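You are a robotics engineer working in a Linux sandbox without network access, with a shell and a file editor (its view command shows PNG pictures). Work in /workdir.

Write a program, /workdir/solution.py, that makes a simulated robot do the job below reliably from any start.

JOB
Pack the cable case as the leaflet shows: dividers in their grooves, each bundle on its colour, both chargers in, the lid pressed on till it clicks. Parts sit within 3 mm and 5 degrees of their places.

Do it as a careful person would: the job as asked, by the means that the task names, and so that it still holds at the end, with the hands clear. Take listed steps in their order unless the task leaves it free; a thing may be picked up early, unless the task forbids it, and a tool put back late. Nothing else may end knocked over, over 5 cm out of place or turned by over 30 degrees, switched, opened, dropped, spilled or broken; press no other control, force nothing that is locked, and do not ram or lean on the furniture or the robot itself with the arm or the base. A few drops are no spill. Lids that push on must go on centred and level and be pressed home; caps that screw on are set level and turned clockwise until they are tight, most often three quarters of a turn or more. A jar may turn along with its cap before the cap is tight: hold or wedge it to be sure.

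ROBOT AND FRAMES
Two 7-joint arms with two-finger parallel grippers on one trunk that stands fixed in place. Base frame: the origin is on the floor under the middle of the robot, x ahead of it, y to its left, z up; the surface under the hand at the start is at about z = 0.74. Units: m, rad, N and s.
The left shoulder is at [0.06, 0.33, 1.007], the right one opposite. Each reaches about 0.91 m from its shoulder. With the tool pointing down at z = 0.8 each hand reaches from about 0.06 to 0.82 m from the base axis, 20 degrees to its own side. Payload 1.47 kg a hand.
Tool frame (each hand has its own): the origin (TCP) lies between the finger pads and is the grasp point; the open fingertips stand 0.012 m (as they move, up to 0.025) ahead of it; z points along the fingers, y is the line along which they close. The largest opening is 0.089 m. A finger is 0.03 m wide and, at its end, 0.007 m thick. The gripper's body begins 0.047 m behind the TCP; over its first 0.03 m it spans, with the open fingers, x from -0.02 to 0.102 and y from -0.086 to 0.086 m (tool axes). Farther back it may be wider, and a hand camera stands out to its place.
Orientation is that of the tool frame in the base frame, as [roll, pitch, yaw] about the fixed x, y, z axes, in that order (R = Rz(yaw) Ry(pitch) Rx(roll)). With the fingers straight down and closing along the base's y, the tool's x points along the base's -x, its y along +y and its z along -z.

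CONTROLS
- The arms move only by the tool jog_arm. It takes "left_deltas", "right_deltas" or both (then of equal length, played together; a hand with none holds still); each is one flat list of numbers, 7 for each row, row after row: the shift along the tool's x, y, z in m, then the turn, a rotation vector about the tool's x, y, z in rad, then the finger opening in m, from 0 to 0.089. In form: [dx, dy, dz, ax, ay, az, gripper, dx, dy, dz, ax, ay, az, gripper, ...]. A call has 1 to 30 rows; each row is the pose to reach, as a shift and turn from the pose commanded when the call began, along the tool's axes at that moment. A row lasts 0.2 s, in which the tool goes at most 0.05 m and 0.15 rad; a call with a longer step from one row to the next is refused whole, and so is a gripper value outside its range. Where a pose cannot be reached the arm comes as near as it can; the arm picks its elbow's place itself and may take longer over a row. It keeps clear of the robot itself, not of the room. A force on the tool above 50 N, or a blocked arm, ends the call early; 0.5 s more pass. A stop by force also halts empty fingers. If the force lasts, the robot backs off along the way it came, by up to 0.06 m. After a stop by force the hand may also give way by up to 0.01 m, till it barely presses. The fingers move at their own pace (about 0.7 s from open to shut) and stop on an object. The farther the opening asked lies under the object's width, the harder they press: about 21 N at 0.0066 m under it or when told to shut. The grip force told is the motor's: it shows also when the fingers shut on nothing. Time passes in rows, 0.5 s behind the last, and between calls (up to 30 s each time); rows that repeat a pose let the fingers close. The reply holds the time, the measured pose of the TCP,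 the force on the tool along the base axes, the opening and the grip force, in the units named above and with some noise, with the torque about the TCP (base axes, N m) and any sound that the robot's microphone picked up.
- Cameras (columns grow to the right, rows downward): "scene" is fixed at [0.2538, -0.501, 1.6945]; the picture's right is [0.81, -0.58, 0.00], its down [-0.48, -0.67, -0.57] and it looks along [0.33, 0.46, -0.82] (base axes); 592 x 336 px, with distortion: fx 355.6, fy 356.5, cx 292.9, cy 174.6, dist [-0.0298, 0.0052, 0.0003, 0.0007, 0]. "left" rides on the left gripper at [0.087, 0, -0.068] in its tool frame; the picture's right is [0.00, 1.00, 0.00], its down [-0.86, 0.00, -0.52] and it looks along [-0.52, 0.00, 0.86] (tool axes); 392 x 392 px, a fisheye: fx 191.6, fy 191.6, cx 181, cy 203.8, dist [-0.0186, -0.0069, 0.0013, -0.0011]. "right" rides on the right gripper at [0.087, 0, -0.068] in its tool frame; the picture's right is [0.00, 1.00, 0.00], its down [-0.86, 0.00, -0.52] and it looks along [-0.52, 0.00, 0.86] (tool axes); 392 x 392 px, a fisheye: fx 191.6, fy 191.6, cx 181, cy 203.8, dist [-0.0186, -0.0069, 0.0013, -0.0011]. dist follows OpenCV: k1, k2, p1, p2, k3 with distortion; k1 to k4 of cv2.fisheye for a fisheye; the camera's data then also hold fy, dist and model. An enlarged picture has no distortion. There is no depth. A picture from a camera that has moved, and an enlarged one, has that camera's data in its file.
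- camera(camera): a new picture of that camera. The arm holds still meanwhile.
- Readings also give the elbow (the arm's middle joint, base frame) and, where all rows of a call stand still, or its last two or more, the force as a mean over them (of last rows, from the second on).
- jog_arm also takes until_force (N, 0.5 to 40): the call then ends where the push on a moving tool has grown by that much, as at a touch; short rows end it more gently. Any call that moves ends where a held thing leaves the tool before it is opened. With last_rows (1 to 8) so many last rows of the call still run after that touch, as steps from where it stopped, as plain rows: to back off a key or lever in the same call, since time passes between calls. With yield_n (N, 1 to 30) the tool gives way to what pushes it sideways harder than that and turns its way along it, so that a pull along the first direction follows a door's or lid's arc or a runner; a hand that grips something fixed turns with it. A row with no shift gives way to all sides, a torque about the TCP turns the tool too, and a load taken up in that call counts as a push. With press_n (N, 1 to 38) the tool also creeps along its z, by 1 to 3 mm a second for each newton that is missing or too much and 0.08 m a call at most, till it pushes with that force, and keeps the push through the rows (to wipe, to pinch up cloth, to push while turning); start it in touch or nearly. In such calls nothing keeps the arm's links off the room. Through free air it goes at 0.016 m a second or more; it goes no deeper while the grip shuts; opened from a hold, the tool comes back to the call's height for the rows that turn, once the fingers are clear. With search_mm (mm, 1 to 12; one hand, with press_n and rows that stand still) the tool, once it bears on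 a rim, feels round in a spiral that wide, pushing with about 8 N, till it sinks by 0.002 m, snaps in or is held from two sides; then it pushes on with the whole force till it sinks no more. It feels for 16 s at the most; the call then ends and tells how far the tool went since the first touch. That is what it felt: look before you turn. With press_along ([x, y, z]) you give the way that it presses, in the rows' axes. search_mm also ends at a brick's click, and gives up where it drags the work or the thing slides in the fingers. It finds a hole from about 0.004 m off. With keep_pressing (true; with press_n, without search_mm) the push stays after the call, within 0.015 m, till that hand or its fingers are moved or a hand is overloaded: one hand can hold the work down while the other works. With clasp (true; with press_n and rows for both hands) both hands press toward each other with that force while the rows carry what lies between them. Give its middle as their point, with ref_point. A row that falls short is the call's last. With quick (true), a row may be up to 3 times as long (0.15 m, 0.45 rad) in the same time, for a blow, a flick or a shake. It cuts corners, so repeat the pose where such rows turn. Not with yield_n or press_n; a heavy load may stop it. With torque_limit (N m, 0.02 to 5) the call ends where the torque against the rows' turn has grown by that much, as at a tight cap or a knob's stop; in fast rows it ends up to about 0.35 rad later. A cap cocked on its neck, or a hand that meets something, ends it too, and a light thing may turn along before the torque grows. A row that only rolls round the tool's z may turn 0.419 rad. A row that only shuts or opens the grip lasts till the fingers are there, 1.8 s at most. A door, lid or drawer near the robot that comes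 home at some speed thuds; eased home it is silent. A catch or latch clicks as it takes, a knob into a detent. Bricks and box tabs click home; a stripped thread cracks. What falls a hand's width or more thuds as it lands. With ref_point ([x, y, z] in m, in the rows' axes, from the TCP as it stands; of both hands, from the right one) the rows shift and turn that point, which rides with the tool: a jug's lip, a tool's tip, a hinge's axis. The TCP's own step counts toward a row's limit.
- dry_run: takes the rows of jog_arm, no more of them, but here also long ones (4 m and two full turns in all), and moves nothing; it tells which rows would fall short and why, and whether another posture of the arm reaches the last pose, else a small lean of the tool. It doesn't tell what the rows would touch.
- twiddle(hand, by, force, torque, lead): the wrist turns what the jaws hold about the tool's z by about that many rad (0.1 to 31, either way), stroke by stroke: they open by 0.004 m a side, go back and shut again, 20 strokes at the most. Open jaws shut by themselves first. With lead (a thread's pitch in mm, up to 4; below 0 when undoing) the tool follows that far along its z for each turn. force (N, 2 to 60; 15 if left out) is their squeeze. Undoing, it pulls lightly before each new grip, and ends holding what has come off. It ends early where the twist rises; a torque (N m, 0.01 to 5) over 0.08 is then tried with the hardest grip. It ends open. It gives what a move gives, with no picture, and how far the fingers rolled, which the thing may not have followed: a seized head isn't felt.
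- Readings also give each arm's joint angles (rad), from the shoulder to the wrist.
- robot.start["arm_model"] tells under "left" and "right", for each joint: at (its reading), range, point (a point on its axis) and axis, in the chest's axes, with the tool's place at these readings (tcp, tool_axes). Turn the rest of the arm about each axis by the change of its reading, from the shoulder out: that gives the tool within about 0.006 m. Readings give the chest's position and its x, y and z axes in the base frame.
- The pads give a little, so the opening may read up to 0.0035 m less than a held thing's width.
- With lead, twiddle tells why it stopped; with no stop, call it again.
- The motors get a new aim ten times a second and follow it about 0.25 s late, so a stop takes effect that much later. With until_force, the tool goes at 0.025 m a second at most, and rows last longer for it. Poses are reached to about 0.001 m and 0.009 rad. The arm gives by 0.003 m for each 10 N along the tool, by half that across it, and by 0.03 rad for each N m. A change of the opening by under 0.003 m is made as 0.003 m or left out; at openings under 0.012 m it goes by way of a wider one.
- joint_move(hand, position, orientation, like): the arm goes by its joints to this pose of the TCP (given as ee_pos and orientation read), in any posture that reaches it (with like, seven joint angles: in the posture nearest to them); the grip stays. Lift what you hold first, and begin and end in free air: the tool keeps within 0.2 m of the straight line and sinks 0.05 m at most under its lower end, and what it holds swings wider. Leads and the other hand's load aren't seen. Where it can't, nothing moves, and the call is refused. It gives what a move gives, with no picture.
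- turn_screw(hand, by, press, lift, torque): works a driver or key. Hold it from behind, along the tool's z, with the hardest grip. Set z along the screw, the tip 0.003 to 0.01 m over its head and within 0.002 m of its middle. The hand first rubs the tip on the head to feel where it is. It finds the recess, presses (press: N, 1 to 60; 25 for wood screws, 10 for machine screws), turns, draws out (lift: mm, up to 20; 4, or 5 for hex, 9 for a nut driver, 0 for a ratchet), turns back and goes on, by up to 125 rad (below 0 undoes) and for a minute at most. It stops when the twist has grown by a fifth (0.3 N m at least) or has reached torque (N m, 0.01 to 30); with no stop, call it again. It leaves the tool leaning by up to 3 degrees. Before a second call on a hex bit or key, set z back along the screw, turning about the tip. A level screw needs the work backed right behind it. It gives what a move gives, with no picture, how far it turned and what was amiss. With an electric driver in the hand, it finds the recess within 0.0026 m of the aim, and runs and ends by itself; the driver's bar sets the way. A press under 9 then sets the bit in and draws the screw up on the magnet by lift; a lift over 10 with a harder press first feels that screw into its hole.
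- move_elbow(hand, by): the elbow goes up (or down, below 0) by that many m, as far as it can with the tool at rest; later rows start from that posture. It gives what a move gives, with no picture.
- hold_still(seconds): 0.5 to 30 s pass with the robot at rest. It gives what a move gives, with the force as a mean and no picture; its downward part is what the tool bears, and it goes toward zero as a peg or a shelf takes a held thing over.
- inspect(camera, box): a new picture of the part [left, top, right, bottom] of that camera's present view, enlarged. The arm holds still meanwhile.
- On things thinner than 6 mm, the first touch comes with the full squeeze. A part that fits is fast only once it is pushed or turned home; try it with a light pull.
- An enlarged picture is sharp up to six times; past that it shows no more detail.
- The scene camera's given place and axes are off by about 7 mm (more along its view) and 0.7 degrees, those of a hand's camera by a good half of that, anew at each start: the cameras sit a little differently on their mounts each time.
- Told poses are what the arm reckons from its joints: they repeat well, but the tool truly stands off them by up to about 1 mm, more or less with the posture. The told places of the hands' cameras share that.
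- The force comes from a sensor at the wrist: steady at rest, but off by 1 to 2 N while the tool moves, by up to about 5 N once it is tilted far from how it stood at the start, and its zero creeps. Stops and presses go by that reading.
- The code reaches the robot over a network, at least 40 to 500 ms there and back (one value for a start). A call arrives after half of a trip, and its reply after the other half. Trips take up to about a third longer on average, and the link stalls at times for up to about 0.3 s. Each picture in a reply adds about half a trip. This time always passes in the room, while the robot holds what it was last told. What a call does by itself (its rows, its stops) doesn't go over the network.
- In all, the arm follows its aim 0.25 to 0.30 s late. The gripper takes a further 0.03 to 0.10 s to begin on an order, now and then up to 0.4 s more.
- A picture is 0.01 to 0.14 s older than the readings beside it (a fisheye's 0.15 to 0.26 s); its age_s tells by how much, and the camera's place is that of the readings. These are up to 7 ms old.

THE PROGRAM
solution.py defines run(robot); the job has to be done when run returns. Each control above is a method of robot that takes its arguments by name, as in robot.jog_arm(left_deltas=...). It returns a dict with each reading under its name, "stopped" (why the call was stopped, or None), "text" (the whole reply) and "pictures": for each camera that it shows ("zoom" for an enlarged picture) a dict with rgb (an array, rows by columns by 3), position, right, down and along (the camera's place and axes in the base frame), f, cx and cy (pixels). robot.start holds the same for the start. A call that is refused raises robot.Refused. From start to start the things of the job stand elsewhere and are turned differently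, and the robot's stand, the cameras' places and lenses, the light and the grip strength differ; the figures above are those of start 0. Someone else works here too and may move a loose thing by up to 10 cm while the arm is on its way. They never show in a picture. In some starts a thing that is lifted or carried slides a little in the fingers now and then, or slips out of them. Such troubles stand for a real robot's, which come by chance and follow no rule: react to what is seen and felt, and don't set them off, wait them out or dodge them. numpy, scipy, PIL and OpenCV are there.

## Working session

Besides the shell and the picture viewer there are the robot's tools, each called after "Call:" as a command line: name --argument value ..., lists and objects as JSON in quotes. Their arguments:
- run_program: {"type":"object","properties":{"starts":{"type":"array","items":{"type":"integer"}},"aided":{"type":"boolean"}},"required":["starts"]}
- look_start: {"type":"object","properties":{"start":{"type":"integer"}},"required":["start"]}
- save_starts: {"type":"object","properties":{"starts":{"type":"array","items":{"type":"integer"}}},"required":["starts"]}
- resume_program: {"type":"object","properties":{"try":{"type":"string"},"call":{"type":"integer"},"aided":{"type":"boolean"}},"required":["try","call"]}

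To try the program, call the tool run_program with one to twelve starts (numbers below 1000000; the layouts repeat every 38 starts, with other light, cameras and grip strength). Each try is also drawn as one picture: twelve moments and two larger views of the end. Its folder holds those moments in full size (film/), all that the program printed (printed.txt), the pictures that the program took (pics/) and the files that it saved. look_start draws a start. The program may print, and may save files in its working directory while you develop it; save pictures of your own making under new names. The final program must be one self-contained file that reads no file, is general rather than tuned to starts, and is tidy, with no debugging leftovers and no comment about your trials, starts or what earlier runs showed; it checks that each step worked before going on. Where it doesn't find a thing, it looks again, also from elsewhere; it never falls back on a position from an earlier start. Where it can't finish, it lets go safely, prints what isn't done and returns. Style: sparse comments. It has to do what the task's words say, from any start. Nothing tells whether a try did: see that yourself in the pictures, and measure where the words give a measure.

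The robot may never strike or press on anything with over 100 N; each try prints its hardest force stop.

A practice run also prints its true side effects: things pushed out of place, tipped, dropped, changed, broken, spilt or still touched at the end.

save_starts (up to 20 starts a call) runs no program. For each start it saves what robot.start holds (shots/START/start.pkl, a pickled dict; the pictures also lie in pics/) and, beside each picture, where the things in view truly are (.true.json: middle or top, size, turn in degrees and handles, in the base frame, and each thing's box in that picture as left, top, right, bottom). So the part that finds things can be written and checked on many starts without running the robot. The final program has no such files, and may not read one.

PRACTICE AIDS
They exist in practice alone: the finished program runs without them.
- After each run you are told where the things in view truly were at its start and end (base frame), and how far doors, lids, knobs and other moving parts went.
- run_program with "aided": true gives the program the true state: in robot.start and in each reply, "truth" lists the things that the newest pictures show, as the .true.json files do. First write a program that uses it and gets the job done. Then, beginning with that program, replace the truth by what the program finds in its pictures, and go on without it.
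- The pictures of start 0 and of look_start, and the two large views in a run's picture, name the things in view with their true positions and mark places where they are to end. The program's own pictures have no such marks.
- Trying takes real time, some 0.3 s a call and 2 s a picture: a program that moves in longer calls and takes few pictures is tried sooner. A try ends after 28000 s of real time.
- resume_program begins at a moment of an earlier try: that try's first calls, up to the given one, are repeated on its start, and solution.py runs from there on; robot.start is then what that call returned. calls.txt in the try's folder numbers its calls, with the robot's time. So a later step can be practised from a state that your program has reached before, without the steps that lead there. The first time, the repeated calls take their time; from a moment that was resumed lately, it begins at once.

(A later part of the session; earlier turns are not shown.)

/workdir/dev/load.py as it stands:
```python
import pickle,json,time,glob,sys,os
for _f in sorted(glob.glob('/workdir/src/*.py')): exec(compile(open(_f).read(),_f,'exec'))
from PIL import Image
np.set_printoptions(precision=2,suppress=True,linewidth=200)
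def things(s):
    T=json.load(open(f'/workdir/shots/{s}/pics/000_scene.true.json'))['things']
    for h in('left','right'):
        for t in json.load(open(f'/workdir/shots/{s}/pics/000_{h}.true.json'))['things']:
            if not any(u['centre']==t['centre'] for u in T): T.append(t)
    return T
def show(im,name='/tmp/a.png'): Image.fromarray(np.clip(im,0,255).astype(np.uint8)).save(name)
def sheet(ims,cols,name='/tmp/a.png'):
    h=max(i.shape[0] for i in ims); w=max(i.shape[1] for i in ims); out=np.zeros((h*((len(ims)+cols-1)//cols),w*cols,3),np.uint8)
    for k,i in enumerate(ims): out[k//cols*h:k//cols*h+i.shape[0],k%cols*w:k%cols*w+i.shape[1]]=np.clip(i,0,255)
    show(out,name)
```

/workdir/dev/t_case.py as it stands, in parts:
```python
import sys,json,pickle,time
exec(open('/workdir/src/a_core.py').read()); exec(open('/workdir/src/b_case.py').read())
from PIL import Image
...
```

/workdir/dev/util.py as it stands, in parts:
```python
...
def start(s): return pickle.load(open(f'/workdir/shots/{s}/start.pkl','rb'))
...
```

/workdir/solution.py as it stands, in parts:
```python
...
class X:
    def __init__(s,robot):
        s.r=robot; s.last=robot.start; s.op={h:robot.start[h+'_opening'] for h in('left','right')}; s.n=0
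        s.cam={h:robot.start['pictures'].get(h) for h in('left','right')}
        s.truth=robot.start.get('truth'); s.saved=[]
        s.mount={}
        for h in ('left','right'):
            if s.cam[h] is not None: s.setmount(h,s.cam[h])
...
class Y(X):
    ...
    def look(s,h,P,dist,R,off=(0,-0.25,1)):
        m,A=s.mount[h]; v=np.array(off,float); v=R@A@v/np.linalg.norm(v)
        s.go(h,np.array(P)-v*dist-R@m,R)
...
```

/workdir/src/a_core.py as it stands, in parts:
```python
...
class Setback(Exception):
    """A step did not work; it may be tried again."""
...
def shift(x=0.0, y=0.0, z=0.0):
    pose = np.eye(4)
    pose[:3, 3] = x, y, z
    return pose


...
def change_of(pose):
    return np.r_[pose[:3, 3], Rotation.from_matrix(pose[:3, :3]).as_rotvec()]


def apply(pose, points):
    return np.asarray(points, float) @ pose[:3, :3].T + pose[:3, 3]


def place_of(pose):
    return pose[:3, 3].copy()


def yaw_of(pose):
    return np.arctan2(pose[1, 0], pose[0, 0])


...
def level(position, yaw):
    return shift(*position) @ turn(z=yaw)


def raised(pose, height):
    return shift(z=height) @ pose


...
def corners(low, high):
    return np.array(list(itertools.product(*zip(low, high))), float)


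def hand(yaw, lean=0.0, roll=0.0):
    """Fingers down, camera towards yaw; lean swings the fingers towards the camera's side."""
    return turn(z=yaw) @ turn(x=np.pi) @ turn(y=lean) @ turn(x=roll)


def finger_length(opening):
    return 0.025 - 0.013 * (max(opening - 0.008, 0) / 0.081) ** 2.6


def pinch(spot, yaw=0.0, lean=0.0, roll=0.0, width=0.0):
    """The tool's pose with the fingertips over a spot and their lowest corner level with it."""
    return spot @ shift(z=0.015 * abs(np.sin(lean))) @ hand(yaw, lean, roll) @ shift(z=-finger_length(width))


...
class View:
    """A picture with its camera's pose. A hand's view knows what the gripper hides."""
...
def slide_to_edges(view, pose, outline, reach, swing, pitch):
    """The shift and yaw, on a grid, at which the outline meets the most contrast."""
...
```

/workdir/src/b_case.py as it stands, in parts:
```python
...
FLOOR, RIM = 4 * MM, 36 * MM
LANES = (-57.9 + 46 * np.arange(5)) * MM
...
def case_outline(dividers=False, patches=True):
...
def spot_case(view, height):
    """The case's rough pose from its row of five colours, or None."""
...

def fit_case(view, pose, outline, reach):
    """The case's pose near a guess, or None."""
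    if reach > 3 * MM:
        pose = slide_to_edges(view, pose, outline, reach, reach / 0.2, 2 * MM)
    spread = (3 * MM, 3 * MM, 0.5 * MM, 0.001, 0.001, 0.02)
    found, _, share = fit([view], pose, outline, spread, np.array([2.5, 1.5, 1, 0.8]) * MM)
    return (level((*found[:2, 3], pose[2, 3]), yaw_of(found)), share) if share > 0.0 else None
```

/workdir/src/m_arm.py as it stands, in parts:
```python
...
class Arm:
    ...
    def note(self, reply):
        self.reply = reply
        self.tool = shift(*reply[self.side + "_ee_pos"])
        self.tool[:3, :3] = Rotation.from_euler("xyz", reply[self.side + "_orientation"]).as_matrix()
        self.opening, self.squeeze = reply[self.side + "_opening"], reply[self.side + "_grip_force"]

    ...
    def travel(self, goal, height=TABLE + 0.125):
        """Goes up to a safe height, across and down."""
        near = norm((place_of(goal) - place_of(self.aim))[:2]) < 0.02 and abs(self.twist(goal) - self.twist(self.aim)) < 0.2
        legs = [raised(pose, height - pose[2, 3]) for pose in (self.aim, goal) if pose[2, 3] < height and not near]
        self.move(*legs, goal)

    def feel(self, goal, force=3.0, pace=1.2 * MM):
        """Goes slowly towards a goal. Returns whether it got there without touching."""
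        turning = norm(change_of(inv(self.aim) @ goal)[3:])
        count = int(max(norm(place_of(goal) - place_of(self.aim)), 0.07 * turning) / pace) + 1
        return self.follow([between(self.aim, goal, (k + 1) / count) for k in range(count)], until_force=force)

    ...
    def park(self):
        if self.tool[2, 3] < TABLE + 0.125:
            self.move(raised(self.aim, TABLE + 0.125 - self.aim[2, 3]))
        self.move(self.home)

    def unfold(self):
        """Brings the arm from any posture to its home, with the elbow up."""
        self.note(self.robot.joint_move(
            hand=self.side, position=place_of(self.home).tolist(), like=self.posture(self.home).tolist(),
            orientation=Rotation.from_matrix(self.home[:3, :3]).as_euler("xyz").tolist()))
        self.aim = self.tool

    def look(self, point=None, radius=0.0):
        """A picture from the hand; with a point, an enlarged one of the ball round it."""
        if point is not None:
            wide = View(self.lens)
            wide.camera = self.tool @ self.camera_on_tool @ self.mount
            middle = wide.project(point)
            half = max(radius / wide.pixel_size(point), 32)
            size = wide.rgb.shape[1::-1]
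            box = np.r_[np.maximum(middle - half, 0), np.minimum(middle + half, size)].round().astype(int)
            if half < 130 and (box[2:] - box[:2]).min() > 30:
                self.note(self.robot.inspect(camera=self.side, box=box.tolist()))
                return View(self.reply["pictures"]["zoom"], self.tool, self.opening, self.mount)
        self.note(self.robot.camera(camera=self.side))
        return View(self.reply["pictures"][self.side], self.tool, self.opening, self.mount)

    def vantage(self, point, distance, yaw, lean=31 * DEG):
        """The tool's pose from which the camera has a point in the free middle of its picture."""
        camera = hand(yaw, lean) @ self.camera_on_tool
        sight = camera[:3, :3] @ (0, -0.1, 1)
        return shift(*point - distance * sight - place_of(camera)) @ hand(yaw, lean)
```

```bash
cd /workdir; python3 - <<'E'
s=open('src/b_case.py').read()
s=s[:s.index('def fit_case')]+'''def fit_case(view, pose, outline, reach):
    """The case's pose near a guess, or None."""
    if reach > 3 * MM:
        pose = slide_to_edges(view, pose, outline, reach, reach / 0.2, 2 * MM)
    spread = (3 * MM, 3 * MM, 0.5 * MM, 0.001, 0.001, 0.02)
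    found, _, share = fit([view], pose, outline, spread, np.array([2.5, 1.5, 1, 0.8]) * MM)
    return level((*found[:2, 3], pose[2, 3]), yaw_of(found)) if share > 0.35 else None
'''
open('src/b_case.py','w').write(s)
E
cat > src/p_job.py <<'E'


# The job.


class Packer:
    def __init__(self, robot):
        self.robot = robot
        self.arms = [Arm(robot, "left"), Arm(robot, "right")]
        self.case = self.bench = None

    def prepare(self):
        views = [View(self.robot.start["pictures"][arm.side], arm.tool, arm.opening) for arm in self.arms]
        for arm in self.arms:
            arm.unfold()
            arm.height = TABLE + 8 * MM
        self.case = next((pose for view in views if (pose := self.recognise_case(view, TABLE + 8 * MM)) is not None), None)
        self.bench = self.case
        for arm in self.arms:
            self.calibrate(arm)

    def recognise_case(self, view, height):
        pose = spot_case(view, height)
        return None if pose is None else fit_case(view, pose, case_outline(), 14 * MM)

    def use(self, arm):
        for other in self.arms:
            if other is not arm and norm(change_of(inv(other.aim) @ other.home)) > 0.02:
                other.park()
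        self.case = level((*self.case[:2, 3], arm.height), yaw_of(self.case))

    def calibrate(self, arm):
        """Finds the case's height by touch, then the camera's mount from several views of the case."""
        self.use(arm)
        arm.gap = 0.0
        outward = np.r_[(place_of(self.case) - arm.shoulder)[:2], 0]
        station = place_of(self.case) - outward * max(0, 1 - 0.62 / norm(outward)) + (0, 0, 0.15)
        bearing = arm.bearing(shift(*station))
        arm.travel(shift(*station) @ hand(bearing))
        self.case = self.recognise_case(arm.look(), arm.height)
        floor = self.case @ shift(y=LANES[0 if arm.shoulder[1] < self.case[1, 3] else 3] + 0.02, z=FLOOR)
        touch = pinch(level(place_of(floor), bearing))
        arm.travel(raised(touch, 0.014))
        if arm.feel(raised(touch, -0.014)):
            raise Setback("the case's floor was not felt")
        arm.height = apply(arm.tool, (0, 0, finger_length(0)))[2] - FLOOR
        views = []
        for side, twist in ((0.08, 0), (0, -2), (0, 0), (0, 2), (-0.08, 0)):
            arm.travel(level(station, bearing) @ shift(y=side) @ hand(twist))
            views.append(arm.look())
        pose = level((*self.case[:2, 3], arm.height), yaw_of(self.case))
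        pose = fit_case(views[2], pose, case_outline(), 10 * MM)
        spread = (10 * MM, 10 * MM, 0.2 * MM, 0.001, 0.001, 0.03)
        reaches = np.array([9, 7, 5, 3, 2, 1.5, 1, 1]) * MM
        pose, arm.mount, share = fit(views, pose, case_outline(), spread, reaches, (5 * MM,) * 3 + (0.008,) * 3)
        print(arm.side, "height", round(arm.height, 4), "mount", (change_of(arm.mount) * 1000).round(1), round(share, 2), (change_of(pose) * 1000).round(1))
        self.case = level((*pose[:2, 3], arm.height), yaw_of(pose))
E
cat > dev/rec.py <<'E'


import pickle, sys, traceback
np.set_printoptions(precision=2, suppress=True, linewidth=200)
class Recorder:
    def __init__(s, robot):
        s.r, s.start, s.Refused, s.log, s.last, s.n, s.arms, s.tag = robot, robot.start, robot.Refused, [], robot.start, 0, {}, None
    def __getattr__(s, name):
        def call(**kw):
            s.n += 1
            r = s.last = getattr(s.r, name)(**kw)
            if name in ('camera', 'inspect'):
                h = kw['camera']; p = dict(r['pictures']['zoom' if name == 'inspect' else h])
                p['rgb'] = cv2.imencode('.png', p['rgb'])[1]
                stack = [f.name for f in traceback.extract_stack()[:-1]]
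                e = dict(n=s.n, side=h, pic=p, stack=stack[stack.index('run') + 1:] if 'run' in stack else stack, truth=r.get('truth'), clock=r['clock'], tag=s.tag)
                if h != 'scene':
                    T = shift(*r[h + '_ee_pos']); T[:3, :3] = Rotation.from_euler('xyz', r[h + '_orientation']).as_matrix()
                    e.update(tool=T, opening=r[h + '_opening'], mount=s.arms[h].mount, height=getattr(s.arms[h], 'height', None), case=s.job.case)
                s.log.append(e)
            return r
        return call
    def things(s, name): return [t for t in s.last['truth'] if t['name'] == name]
    def dump(s): pickle.dump(s.log, open('log.pkl', 'wb'))
    def attach(s, job):
        s.job = job; s.arms = {a.side: a for a in job.arms}
E
cat > dev/c1.py <<'E'
HULL=np.array([(0.11,y,z) for y in(-0.035,0.035) for z in(-0.047,-0.09)]+[(x,y,-0.047) for x in(-0.02,0.04) for y in(-0.086,0.086)]+[(x,y,-0.2) for x in(-0.06,0.06) for y in (-0.06,0.06)]+[(x,y,0.02) for x in(-0.015,0.015) for y in(-0.035,0.035)])
def run(robot):
    R=Recorder(robot); job=Packer(R); R.attach(job); T={}
    for t in robot.start['truth']: T.setdefault(t['name'],[]).append(t)
    try: collect(R,job,T)
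    finally: R.dump(); print('clock',R.last['clock'])
def collect(R,job,T):
    job.prepare(); C=job.case; c=place_of(C); L,Rt=job.arms
    def clear(T):
        p=apply(T,HULL)-c; return (p[:,0]<0.273+0.55*p[:,2]).all() and (p[:,1]<0.54).all()
    def P(t,d=0): return level((*t['centre'][:2],0.748),np.radians(t['yaw']+d))
    def first(fn,leans,rolls,yaws=(0,np.pi),arms=job.arms):
        for lean,roll in sorted(itertools.product(leans,rolls),key=lambda a:abs(a[0]-leans[0])/4+abs(a[1])):
            for a in arms:
                for y in yaws:
                    p=fn(y,lean*DEG,roll*DEG)
                    if clear(p) and a.reaches(p,raised(p,0.07)): return a,p
        return None,None
    def survey(a,pt,d,tag,r):
        job.use(a); R.tag=tag
        for lean in (31,40,50):
            p=a.vantage(pt,d,a.bearing(shift(*pt)),lean*DEG)
            if a.reaches(p): break
        a.travel(p); a.look(); a.look(pt,r)
    survey(Rt,c+[0.06,-0.275,0.01],0.3,'sR',0.2)
    t=T['case divider'][1]; a,p=first(lambda y,l,r:pinch(P(t)@shift(z=0.017),y,l),(10,20,0,30),(0,),arms=[Rt,L]); job.use(a); a.gap=0.016; R.tag=('div',t)
    a.travel(raised(p,0.04)); a.look(); a.look(apply(p,(0.02,0,0)),0.07)
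    for t in T['travel charger']:
        a,p=first(lambda y,l,r:pinch(P(t,-90)@shift(0.008,0,0.014),y,l,r,0.036),(0,10,20,30),(0,4,-4,8,-8,12,-12),arms=[Rt,L]); job.use(a); a.gap=0.048; R.tag=('ch',t)
        a.travel(raised(p,0.05)); a.look(np.array(t['centre']),0.045)
        pt=np.array(t['centre'])
        for lean in (31,40,50):
            q=a.vantage(pt,0.18,a.bearing(shift(*pt)),lean*DEG)
            if a.reaches(q): break
        R.tag=('chtop',t); a.travel(q); a.look(pt,0.055)
    survey(L,c+[0.085,0.31,0.01],0.3,'sL',0.2)
    for k,t in enumerate(T['cable bundle']):
        a,p=first(lambda y,l,r:pinch(P(t)@shift(-0.041,0,0.0175),y,l,r),(30,25,35,20,40),(0,),(0,),[L]); pt=np.array(t['centre'])
        if a:
            a.gap=0.02
            for side in (0.03,-0.03):
                q=raised(p,0.04)@shift(y=side); R.tag=('V',4-k,t)
                if a.reaches(q): a.travel(q); a.look(pt,0.068)
        else:
            a,p=first(lambda y,l,r:pinch(P(t)@shift(0.0055,0,0.005),y,l,r),(10,20,30),(0,4,-4,8,-8,12,-12,18,-18),arms=[L]); a.gap=0.038; R.tag=('W',4-k,t)
            a.travel(raised(p,0.07)); a.look(pt,0.068)
    t=T['case lid'][0]; survey(L if c[1]>0 else Rt,c+[0.15,0,0.01],0.25,'sLid',0.1)
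    a,p=first(lambda y,l,r:pinch(P(t)@shift(z=0.012),y,l,r),(10,20,30,40),(0,4,-4,8,-8,12,-12)); job.use(a); a.gap=0.03; R.tag=('lid',t)
    a.travel(raised(p,0.05)); a.look(); a.look(apply(P(t),(0,0,0.029)),0.05)
E
cat > build.sh <<'E'
#!/bin/bash
cd /workdir; cat src/*.py "$@" > solution.py; python3 -c "import ast;ast.parse(open('solution.py').read())"; wc -l solution.py
E
chmod +x build.sh; ./build.sh dev/rec.py dev/c1.py
```

```text
676 solution.py
```

Call:
run_program --starts '[6,28]' --aided true

```text
start 6: the program crashed; ended at 13 s after 4 calls; force stops 0; side effects: none; picture: runs/018_start6/film.png
truly, at the start (base frame, m): case divider middle [0.56, -0.24, 0.766], turned -90.0 degrees; case divider middle [0.596, -0.24, 0.766], turned -90.0 degrees; case divider middle [0.632, -0.24, 0.766], turned -90.0 degrees; case divider middle [0.668, -0.24, 0.766], turned -90.0 degrees; cable bundle middle [0.766, 0.321, 0.761], turned 3.0 degrees; cable bundle middle [0.784, 0.395, 0.761], turned -149.0 degrees; cable bundle middle [0.678, 0.428, 0.757], turned -83.0 degrees; cable bundle middle [0.634, 0.269, 0.761], turned -88.0 degrees; cable bundle middle [0.766, 0.252, 0.761], turned 0.0 degrees; travel charger middle [0.736, -0.171, 0.759], turned 84.0 degrees; travel charger middle [0.809, -0.276, 0.759], turned 0.0 degrees; case lid middle [0.768, 0.04, 0.762], turned -90.0 degrees; cable case middle [0.595, 0.04, 0.766], turned -90.0 degrees; orange t-shirt middle [0.587, -0.485, 0.767], its own corners (two of the hem, then the upper outer ends) [[0.578, -0.524, 0.746], [0.596, -0.538, 0.745], [0.678, -0.492, 0.746], [0.508, -0.581, 0.745]], the middle of its top edge [0.538, -0.481, 0.745], 25% lying open; laundry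 basket middle [0.6, -0.492, 0.76], turned -90.0 degrees
truly, at the end (base frame, m): case divider middle [0.56, -0.24, 0.766], turned -90.0 degrees; case divider middle [0.596, -0.24, 0.766], turned -90.0 degrees; case divider middle [0.632, -0.24, 0.766], turned -90.0 degrees; case divider middle [0.668, -0.24, 0.766], turned -90.0 degrees; cable bundle middle [0.766, 0.321, 0.761], turned 3.0 degrees; cable bundle middle [0.784, 0.395, 0.761], turned -149.0 degrees; cable bundle middle [0.678, 0.428, 0.757], turned -83.0 degrees; cable bundle middle [0.634, 0.269, 0.761], turned -88.0 degrees; cable bundle middle [0.766, 0.252, 0.761], turned 0.0 degrees; travel charger middle [0.736, -0.171, 0.759], turned 84.0 degrees; travel charger middle [0.809, -0.276, 0.759], turned 0.0 degrees; case lid middle [0.768, 0.04, 0.762], turned -90.0 degrees; cable case middle [0.595, 0.04, 0.766], turned -90.0 degrees; green work board middle [0.678, 0.04, 0.75], turned -90.0 degrees; orange t-shirt middle [0.587, -0.485, 0.767], its own corners (two of the hem, then the upper outer ends) [[0.578, -0.524, 0.746], [0.596, -0.538, 0.745], [0.678, -0.492, 0.746], [0.508, -0.581, 0.745]], the middle of its top edge [0.538, -0.481, 0.745], 25% lying open; laundry basket middle [0.6, -0.492, 0.76], turned -90.0 degrees
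Traceback (most recent call last):
  File "solution.py", line 632, in run
    try: collect(R,job,T)
         ~~~~~~~^^^^^^^^^
  File "solution.py", line 635, in collect
    job.prepare(); C=job.case; c=place_of(C); L,Rt=job.arms
    ~~~~~~~~~~~^^
  File "solution.py", line 564, in prepare
    self.calibrate(arm)
    ~~~~~~~~~~~~~~^^^^^
  File "solution.py", line 584, in calibrate
    self.case = self.recognise_case(arm.look(), arm.height)
                                    ~~~~~~~~^^
  File "solution.py", line 537, in look
    self.note(self.robot.camera(camera=self.side))
              ~~~~~~~~~~~~~~~~~^^^^^^^^^^^^^^^^^^
  File "solution.py", line 617, in call
    e = dict(n=s.n, side=h, pic=p, stack=stack[stack.index('run') + 1:] if 'run' in stack else stack, truth=r.get('truth'), clock=r['clock'], tag=s.tag)
                                                                                                                                  ~^^^^^^^^^
KeyError: 'clock'

During handling of the above exception, another exception occurred:

Traceback (most recent call last):
  File "solution.py", line 633, in run
    finally: R.dump(); print('clock',R.last['clock'])
                                     ~~~~~~^^^^^^^^^
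KeyError: 'clock'

start 28: the program crashed; ended at 11 s after 4 calls; force stops 0; side effects: none; picture: runs/018_start28/film.png
truly, at the start (base frame, m): case divider middle [0.51, -0.19, 0.766], turned -90.0 degrees; case divider middle [0.546, -0.19, 0.766], turned -90.0 degrees; case divider middle [0.582, -0.19, 0.766], turned -90.0 degrees; case divider middle [0.618, -0.19, 0.766], turned -90.0 degrees; cable bundle middle [0.716, 0.371, 0.761], turned 3.0 degrees; cable bundle middle [0.567, 0.319, 0.761], turned 140.0 degrees; cable bundle middle [0.719, 0.473, 0.757], turned -37.0 degrees; cable bundle middle [0.544, 0.519, 0.752], turned 178.0 degrees; cable bundle middle [0.716, 0.302, 0.761], turned 0.0 degrees; travel charger middle [0.73, -0.143, 0.759], turned 137.0 degrees; travel charger middle [0.766, -0.219, 0.759], turned -118.0 degrees; case lid middle [0.718, 0.09, 0.762], turned -90.0 degrees; cable case middle [0.545, 0.09, 0.766], turned -90.0 degrees; green work board middle [0.628, 0.09, 0.75], turned -90.0 degrees; orange t-shirt middle [0.537, -0.435, 0.767], its own corners (two of the hem, then the upper outer ends) [[0.528, -0.474, 0.746], [0.546, -0.488, 0.745], [0.628, -0.442, 0.746], [0.458, -0.531, 0.745]], the middle of its top edge [0.488, -0.431, 0.745], 25% lying open; laundry basket middle [0.55, -0.442, 0.76], turned -90.0 degrees
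truly, at the end (base frame, m): case divider middle [0.51, -0.19, 0.766], turned -90.0 degrees; case divider middle [0.546, -0.19, 0.766], turned -90.0 degrees; case divider middle [0.582, -0.19, 0.766], turned -90.0 degrees; case divider middle [0.618, -0.19, 0.766], turned -90.0 degrees; cable bundle middle [0.716, 0.371, 0.761], turned 3.0 degrees; cable bundle middle [0.567, 0.319, 0.761], turned 140.0 degrees; cable bundle middle [0.719, 0.473, 0.757], turned -37.0 degrees; cable bundle middle [0.544, 0.519, 0.752], turned 178.0 degrees; cable bundle middle [0.716, 0.302, 0.761], turned 0.0 degrees; travel charger middle [0.73, -0.143, 0.759], turned 137.0 degrees; travel charger middle [0.766, -0.219, 0.759], turned -118.0 degrees; case lid middle [0.718, 0.09, 0.762], turned -90.0 degrees; cable case middle [0.545, 0.09, 0.766], turned -90.0 degrees; green work board middle [0.628, 0.09, 0.75], turned -90.0 degrees; orange t-shirt middle [0.537, -0.435, 0.767], its own corners (two of the hem, then the upper outer ends) [[0.528, -0.474, 0.746], [0.546, -0.488, 0.745], [0.628, -0.442, 0.746], [0.458, -0.531, 0.745]], the middle of its top edge [0.488, -0.431, 0.745], 25% lying open; laundry basket middle [0.55, -0.442, 0.76], turned -90.0 degrees
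Traceback (most recent call last):
  File "solution.py", line 632, in run
    try: collect(R,job,T)
         ~~~~~~~^^^^^^^^^
  File "solution.py", line 635, in collect
    job.prepare(); C=job.case; c=place_of(C); L,Rt=job.arms
    ~~~~~~~~~~~^^
  File "solution.py", line 564, in prepare
    self.calibrate(arm)
    ~~~~~~~~~~~~~~^^^^^
  File "solution.py", line 584, in calibrate
    self.case = self.recognise_case(arm.look(), arm.height)
                                    ~~~~~~~~^^
  File "solution.py", line 537, in look
    self.note(self.robot.camera(camera=self.side))
              ~~~~~~~~~~~~~~~~~^^^^^^^^^^^^^^^^^^
  File "solution.py", line 617, in call
    e = dict(n=s.n, side=h, pic=p, stack=stack[stack.index('run') + 1:] if 'run' in stack else stack, truth=r.get('truth'), clock=r['clock'], tag=s.tag)
                                                                                                                                  ~^^^^^^^^^
KeyError: 'clock'

During handling of the above exception, another exception occurred:

Traceback (most recent call last):
  File "solution.py", line 633, in run
    finally: R.dump(); print('clock',R.last['clock'])
                                     ~~~~~~^^^^^^^^^
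KeyError: 'clock'
```

```bash
cd /workdir; python3 - <<'E'
s=open('src/m_arm.py').read()
s=s.replace('''                self.note(self.robot.inspect(camera=self.side, box=box.tolist()))
                return View(self.reply["pictures"]["zoom"], self.tool, self.opening, self.mount)
        self.note(self.robot.camera(camera=self.side))
        return View(self.reply["pictures"][self.side], self.tool, self.opening, self.mount)
''','''                picture = self.robot.inspect(camera=self.side, box=box.tolist())["pictures"]["zoom"]
                return View(picture, self.tool, self.opening, self.mount)
        return View(self.robot.camera(camera=self.side)["pictures"][self.side], self.tool, self.opening, self.mount)
''')
open('src/m_arm.py','w').write(s)
s=open('dev/rec.py').read()
s=s.replace("r = s.last = getattr(s.r, name)(**kw)\n","r = getattr(s.r, name)(**kw); s.last = {**s.last, **r}\n")
s=s.replace("truth=r.get('truth'), clock=r['clock']","truth=r.get('truth'), clock=s.last['clock']")
s=s.replace("T = shift(*r[h + '_ee_pos']); T[:3, :3] = Rotation.from_euler('xyz', r[h + '_orientation']).as_matrix()\n","T = s.arms[h].tool\n").replace("opening=r[h + '_opening']","opening=s.arms[h].opening")
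open('dev/rec.py','w').write(s)
E
./build.sh dev/rec.py dev/c1.py
```

```text
675 solution.py
```

Call:
run_program --starts '[6,28]' --aided true

```text
start 6: the program ran to its end; ended at 183 s after 83 calls; force stops 0; side effects: none; picture: runs/019_start6/film.png
truly, at the start (base frame, m): case divider middle [0.56, -0.24, 0.766], turned -90.0 degrees; case divider middle [0.596, -0.24, 0.766], turned -90.0 degrees; case divider middle [0.632, -0.24, 0.766], turned -90.0 degrees; case divider middle [0.668, -0.24, 0.766], turned -90.0 degrees; cable bundle middle [0.766, 0.321, 0.761], turned 3.0 degrees; cable bundle middle [0.784, 0.395, 0.761], turned -149.0 degrees; cable bundle middle [0.678, 0.428, 0.757], turned -83.0 degrees; cable bundle middle [0.634, 0.269, 0.761], turned -88.0 degrees; cable bundle middle [0.766, 0.252, 0.761], turned 0.0 degrees; travel charger middle [0.736, -0.171, 0.759], turned 84.0 degrees; travel charger middle [0.809, -0.276, 0.759], turned 0.0 degrees; case lid middle [0.768, 0.04, 0.762], turned -90.0 degrees; cable case middle [0.595, 0.04, 0.766], turned -90.0 degrees; orange t-shirt middle [0.587, -0.485, 0.767], its own corners (two of the hem, then the upper outer ends) [[0.578, -0.524, 0.746], [0.596, -0.538, 0.745], [0.678, -0.492, 0.746], [0.508, -0.581, 0.745]], the middle of its top edge [0.538, -0.481, 0.745], 25% lying open; laundry basket middle [0.6, -0.492, 0.76], turned -90.0 degrees
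truly, at the end (base frame, m): case divider middle [0.56, -0.24, 0.766], turned -90.0 degrees; case divider middle [0.596, -0.24, 0.766], turned -90.0 degrees; case divider middle [0.632, -0.24, 0.766], turned -90.0 degrees; case divider middle [0.668, -0.24, 0.766], turned -90.0 degrees; cable bundle middle [0.766, 0.321, 0.761], turned 3.0 degrees; cable bundle middle [0.784, 0.395, 0.761], turned -149.0 degrees; cable bundle middle [0.678, 0.428, 0.757], turned -83.0 degrees; cable bundle middle [0.634, 0.269, 0.761], turned -88.0 degrees; cable bundle middle [0.766, 0.252, 0.761], turned 0.0 degrees; travel charger middle [0.736, -0.171, 0.759], turned 84.0 degrees; travel charger middle [0.809, -0.276, 0.759], turned 0.0 degrees; case lid middle [0.768, 0.04, 0.762], turned -90.0 degrees; green work board middle [0.678, 0.04, 0.75], turned -90.0 degrees; cable case middle [0.595, 0.04, 0.766], turned -90.0 degrees; amenity leaflet middle [0.964, -0.155, 0.873], turned -90.0 degrees; cable case leaflet middle [0.964, 0.285, 0.873], turned -90.0 degrees
left height 0.7471 mount [ 5.1  4.   2.8  8.2 -2.7  8.3] 0.76 [594.1  40.2 747.1   0.8  -0.3  -0.2]
right height 0.7474 mount [-0.3  2.6  3.  -0.6 13.3 -1. ] 0.88 [595.4  38.2 747.4   1.4  -0.1  -1.7]
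clock 181.2

start 28: the program ran to its end; ended at 176 s after 90 calls; force stops 0; side effects: none; picture: runs/019_start28/film.png
truly, at the start (base frame, m): case divider middle [0.51, -0.19, 0.766], turned -90.0 degrees; case divider middle [0.546, -0.19, 0.766], turned -90.0 degrees; case divider middle [0.582, -0.19, 0.766], turned -90.0 degrees; case divider middle [0.618, -0.19, 0.766], turned -90.0 degrees; cable bundle middle [0.716, 0.371, 0.761], turned 3.0 degrees; cable bundle middle [0.567, 0.319, 0.761], turned 140.0 degrees; cable bundle middle [0.719, 0.473, 0.757], turned -37.0 degrees; cable bundle middle [0.544, 0.519, 0.752], turned 178.0 degrees; cable bundle middle [0.716, 0.302, 0.761], turned 0.0 degrees; travel charger middle [0.73, -0.143, 0.759], turned 137.0 degrees; travel charger middle [0.766, -0.219, 0.759], turned -118.0 degrees; case lid middle [0.718, 0.09, 0.762], turned -90.0 degrees; cable case middle [0.545, 0.09, 0.766], turned -90.0 degrees; green work board middle [0.628, 0.09, 0.75], turned -90.0 degrees; orange t-shirt middle [0.537, -0.435, 0.767], its own corners (two of the hem, then the upper outer ends) [[0.528, -0.474, 0.746], [0.546, -0.488, 0.745], [0.628, -0.442, 0.746], [0.458, -0.531, 0.745]], the middle of its top edge [0.488, -0.431, 0.745], 25% lying open; laundry basket middle [0.55, -0.442, 0.76], turned -90.0 degrees
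truly, at the end (base frame, m): case divider middle [0.51, -0.19, 0.766], turned -90.0 degrees; case divider middle [0.546, -0.19, 0.766], turned -90.0 degrees; case divider middle [0.582, -0.19, 0.766], turned -90.0 degrees; case divider middle [0.618, -0.19, 0.766], turned -90.0 degrees; cable bundle middle [0.716, 0.371, 0.761], turned 3.0 degrees; cable bundle middle [0.567, 0.319, 0.761], turned 140.0 degrees; cable bundle middle [0.719, 0.473, 0.757], turned -37.0 degrees; cable bundle middle [0.544, 0.519, 0.752], turned 178.0 degrees; cable bundle middle [0.716, 0.302, 0.761], turned 0.0 degrees; travel charger middle [0.73, -0.143, 0.759], turned 137.0 degrees; travel charger middle [0.766, -0.219, 0.759], turned -118.0 degrees; case lid middle [0.718, 0.09, 0.762], turned -90.0 degrees; green work board middle [0.628, 0.09, 0.75], turned -90.0 degrees; cable case middle [0.545, 0.09, 0.766], turned -90.0 degrees; amenity leaflet middle [0.914, -0.105, 0.873], turned -90.0 degrees; orange t-shirt middle [0.537, -0.435, 0.767], its own corners (two of the hem, then the upper outer ends) [[0.528, -0.474, 0.746], [0.546, -0.488, 0.745], [0.628, -0.442, 0.746], [0.458, -0.531, 0.745]], the middle of its top edge [0.488, -0.431, 0.745], 25% lying open
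left height 0.7473 mount [-4.8  4.4  6.8  7.4  5.1 -2.7] 0.79 [544.7  90.2 747.3   0.7  -0.6  -3.3]
right height 0.7466 mount [ 2.7  4.7 -5.8 -2.9  3.6 -5.7] 0.87 [543.9  88.7 746.6   0.9  -0.2  -1.8]
clock 175.4
```

```bash
cd /workdir; cat >> dev/load.py <<'E'
def log(run):
    L=pickle.load(open(glob.glob(f'/workdir/runs/{run}*/log.pkl')[0],'rb'))
    for e in L:
        e['pic']['rgb']=cv2.imdecode(e['pic']['rgb'],1); e['kind']=e['tag'][0] if isinstance(e['tag'],tuple) else e['tag']
    return L
def view_of(e,mount=None): return View(e['pic'],e['tool'],e['opening'],e['mount'] if mount is None else mount)
def lit(im,g=0.7): return (255*(np.clip(im,0,255)/255)**g).astype(np.uint8)
def label(im,t): im=im.copy(); cv2.putText(im,str(t),(2,12),0,0.42,(255,255,0)); return im
def dots(im,uv,c=(255,0,255),k=1):
    for u in uv: cv2.circle(im,tuple(int(round((a+.5)*k-.5)) for a in u),0,c,-1)
    return im
E
cat > /tmp/t.py <<'E'
exec(open('/workdir/dev/load.py').read())
L=log('019_start28'); print(len(L))
sheet([label(cv2.resize(lit(e['pic']['rgb']),(330,330),interpolation=cv2.INTER_AREA),f"{e['n']} {e['kind']}") for e in L[12:]],6)
E
python3 /tmp/t.py
```

```text
36
```

View /tmp/a.png

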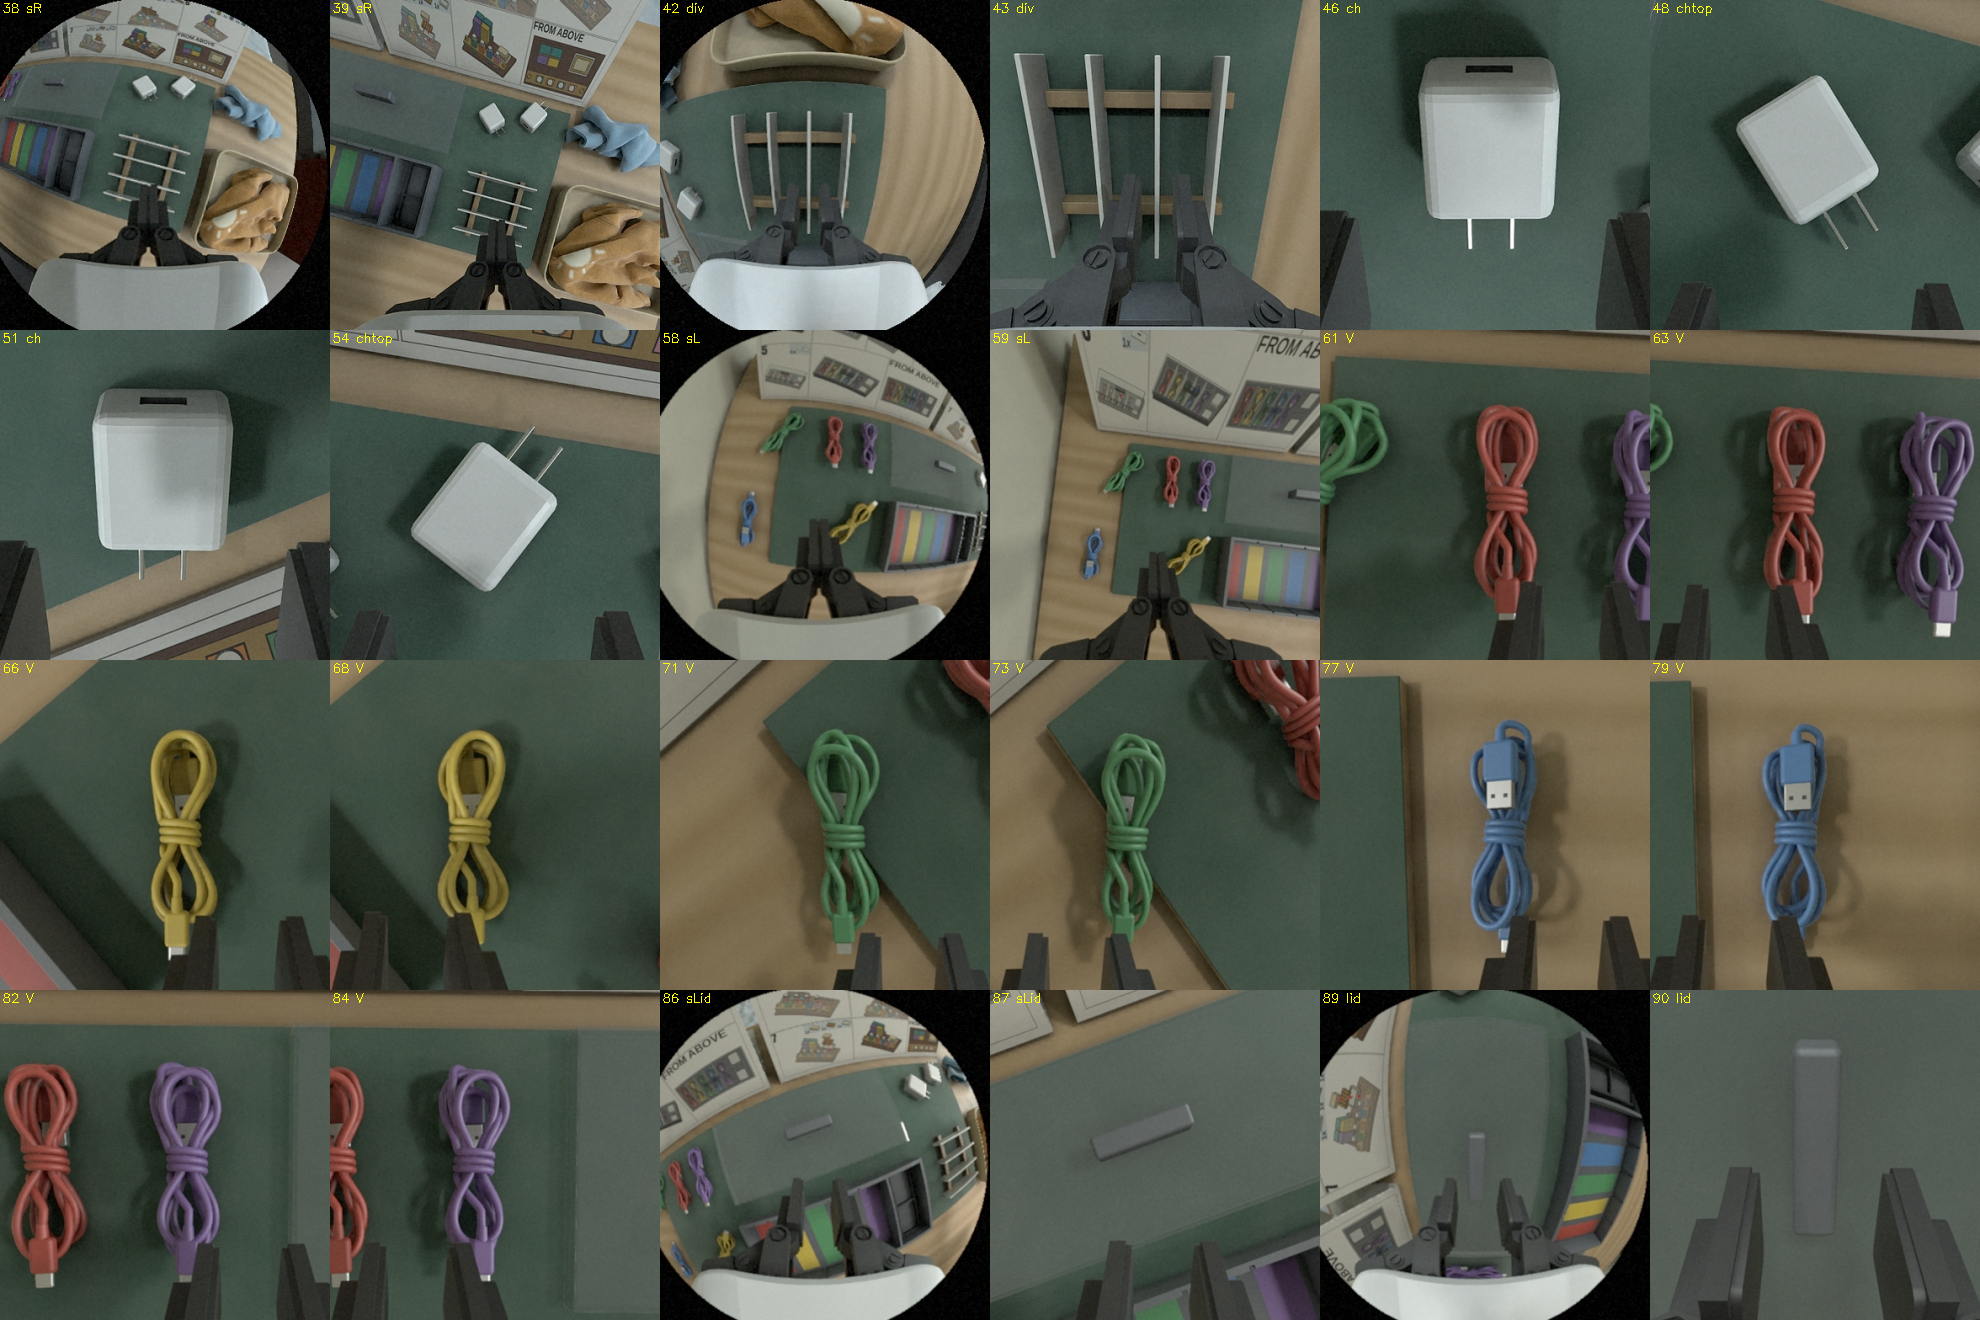

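```bash
cd /workdir; python3 - <<'E'
s=open('src/m_arm.py').read()
s=s[:s.index('    def vantage')]+'''    def vantage(self, point, distance, lean):
        """The tool's pose from which the camera has a point in the free middle of its picture."""
        facing = hand(self.bearing(shift(*point)), lean)
        camera = facing @ self.camera_on_tool
        return shift(*point - distance * camera[:3, :3] @ (0, -0.33, 0.94) - place_of(camera)) @ facing
'''
open('src/m_arm.py','w').write(s)
s=open('src/p_job.py').read()
s=s.replace('''# The job.

''','''# The job.

HAND_HULL = np.vstack([
    corners((-0.015, -0.035, 0.0), (0.015, 0.035, 0.02)),
    corners((-0.02, -0.086, -0.077), (0.04, 0.086, -0.047)),
    corners((0.04, -0.035, -0.09), (0.11, 0.035, -0.047)),
    corners((-0.06, -0.06, -0.27), (0.06, 0.06, -0.15)),
])

''')
s+='''
    def allows(self, arm, *poses):
        """Whether the arm reaches the poses and its hand stays clear of the leaflet and the wall."""
        x, y, z = np.vstack([apply(inv(self.bench) @ pose, HAND_HULL) for pose in poses]).T
        return (x < 0.273 + 0.55 * z).all() and (y < 0.54).all() and arm.reaches(*poses)

    def inspect(self, arm, point, distance, radius=None, sides=(0.0,)):
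        """Views of a point from above, one for each step to the side."""
        self.use(arm)
        for lean in (11, 21, 31, 41, 51, 1):
            poses = [arm.vantage(point, distance, lean * DEG) @ shift(y=side) for side in sides]
            if self.allows(arm, *poses):
                views = []
                for pose in poses:
                    arm.travel(pose)
                    views.append(arm.look(point, radius) if radius else arm.look())
                return views
        raise Setback(f"the {arm.side} hand can't get a view of {point.round(2)}")
'''
open('src/p_job.py','w').write(s)
E
cat > dev/c1.py <<'E'
def run(robot):
    R=Recorder(robot); job=Packer(R); R.attach(job); T={}
    for t in robot.start['truth']: T.setdefault(t['name'],[]).append(t)
    try: collect(R,job,T)
    finally: R.dump(); print('clock',R.last['clock'])
def collect(R,job,T):
    job.prepare(); C=job.case; c=place_of(C); L,Rt=job.arms
    def P(t,d=0): return level((*t['centre'][:2],t['centre'][2]-t['size'][2]/2),np.radians(t['yaw']+d))
    def first(fn,leans,rolls,yaws=(0,np.pi),arms=job.arms):
        for lean,roll in sorted(itertools.product(leans,rolls),key=lambda a:abs(a[0]-leans[0])/4+abs(a[1])):
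            for a in arms:
                for y in yaws:
                    p=fn(y,lean*DEG,roll*DEG)
                    if job.allows(a,p,raised(p,0.07)): return a,p
        return None,None
    R.tag='sR'; job.inspect(Rt,c+[0.06,-0.275,0.01],0.27)
    t=T['case divider'][int(c[1]*1000)%4]; a,p=first(lambda y,l,r:pinch(P(t)@shift(z=0.014),y,l),(10,20,0,30),(0,),arms=[Rt,L]); job.use(a); a.gap=0.016; R.tag=('div',t)
    a.travel(raised(p,0.04)); a.look(apply(p,(0.02,0,0)),0.07)
    for t in T['travel charger']:
        R.tag=('chtop',t); Rt.gap=0; job.inspect(Rt,np.array(t['centre']),0.175,0.055,(0.045,-0.045))
        a,p=first(lambda y,l,r:pinch(P(t,-90)@shift(0.008,0,0.014),y,l,r,0.036),(0,10,20,30),(0,4,-4,8,-8,12,-12),arms=[Rt,L]); job.use(a); a.gap=0.048; R.tag=('ch',t)
        a.travel(raised(p,0.05)); a.look(np.array(t['centre']),0.05)
    R.tag='sL'; L.gap=0; job.inspect(L,c+[0.085,0.31,0.01],0.27)
    for k,t in enumerate(T['cable bundle']):
        pt=np.array(t['centre']); R.tag=('btop',4-k,t); job.inspect(L,pt,0.175,0.075,(0.045,-0.045))
        a,p=first(lambda y,l,r:pinch(P(t)@shift(-0.041,0,0.0175),y,l,r),(30,25,35,20,40),(0,),(0,),[L])
        if a and k%2==0:
            a.gap=0.02; R.tag=('V',4-k,t); a.travel(raised(p,0.035)); a.look(pt,0.07)
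    t=T['case lid'][0]; R.tag=('sLid',t); a=L if c[1]>0 else Rt; a.gap=0; job.inspect(a,c+[0.15,0,0.01],0.25)
    a,p=first(lambda y,l,r:pinch(P(t)@shift(z=0.012),y,l,r),(10,20,30,40),(0,4,-4,8,-8,12,-12)); job.use(a); a.gap=0.03; R.tag=('lid',t)
    a.travel(raised(p,0.05)); a.look(); a.look(apply(P(t),(0,0,0.029)),0.05)
E
./build.sh dev/rec.py dev/c1.py; python3 - <<'E'
exec(open('/workdir/dev/load.py').read())
for s in range(38):
    print(s,[(t['name'][7:10],t['tilt'],t['centre'][2]) for t in things(s) if t['name'] in('cable bundle','travel charger') and (t['tilt']>3 or t['centre'][2]<0.756)],end='; ')
E
```

```text
682 solution.py
0 []; 1 [('und', 10, 0.758)]; 2 [('und', 6, 0.758), ('und', 6, 0.758)]; 3 [('und', 20, 0.757)]; 4 [('und', 6, 0.758), ('und', 31, 0.757)]; 5 [('und', 7, 0.753)]; 6 [('und', 7, 0.757)]; 7 []; 8 [('und', 7, 0.757), ('cha', 12, 0.758)]; 9 [('und', 6, 0.761)]; 10 [('und', 10, 0.758)]; 11 [('und', 8, 0.757), ('und', 6, 0.76)]; 12 [('und', 23, 0.757)]; 13 []; 14 []; 15 [('und', 8, 0.758)]; 16 [('und', 8, 0.757)]; 17 [('und', 8, 0.757)]; 18 []; 19 [('und', 6, 0.757), ('und', 6, 0.758)]; 20 [('und', 6, 0.758), ('und', 18, 0.757)]; 21 [('und', 5, 0.757)]; 22 [('und', 2, 0.753)]; 23 [('und', 28, 0.755), ('und', 8, 0.76), ('cha', 16, 0.76)]; 24 [('und', 20, 0.757)]; 25 []; 26 [('und', 8, 0.757), ('und', 18, 0.759)]; 27 [('und', 6, 0.758), ('und', 7, 0.758)]; 28 [('und', 7, 0.757), ('und', 167, 0.752)]; 29 [('und', 19, 0.759), ('und', 6, 0.758), ('cha', 13, 0.756)]; 30 [('und', 7, 0.759)]; 31 [('und', 8, 0.757)]; 32 [('und', 8, 0.757), ('und', 6, 0.758), ('cha', 15, 0.756)]; 33 [('und', 10, 0.76)]; 34 [('und', 6, 0.758)]; 35 [('und', 17, 0.758), ('und', 22, 0.757)]; 36 [('und', 7, 0.757)]; 37 []; 
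```

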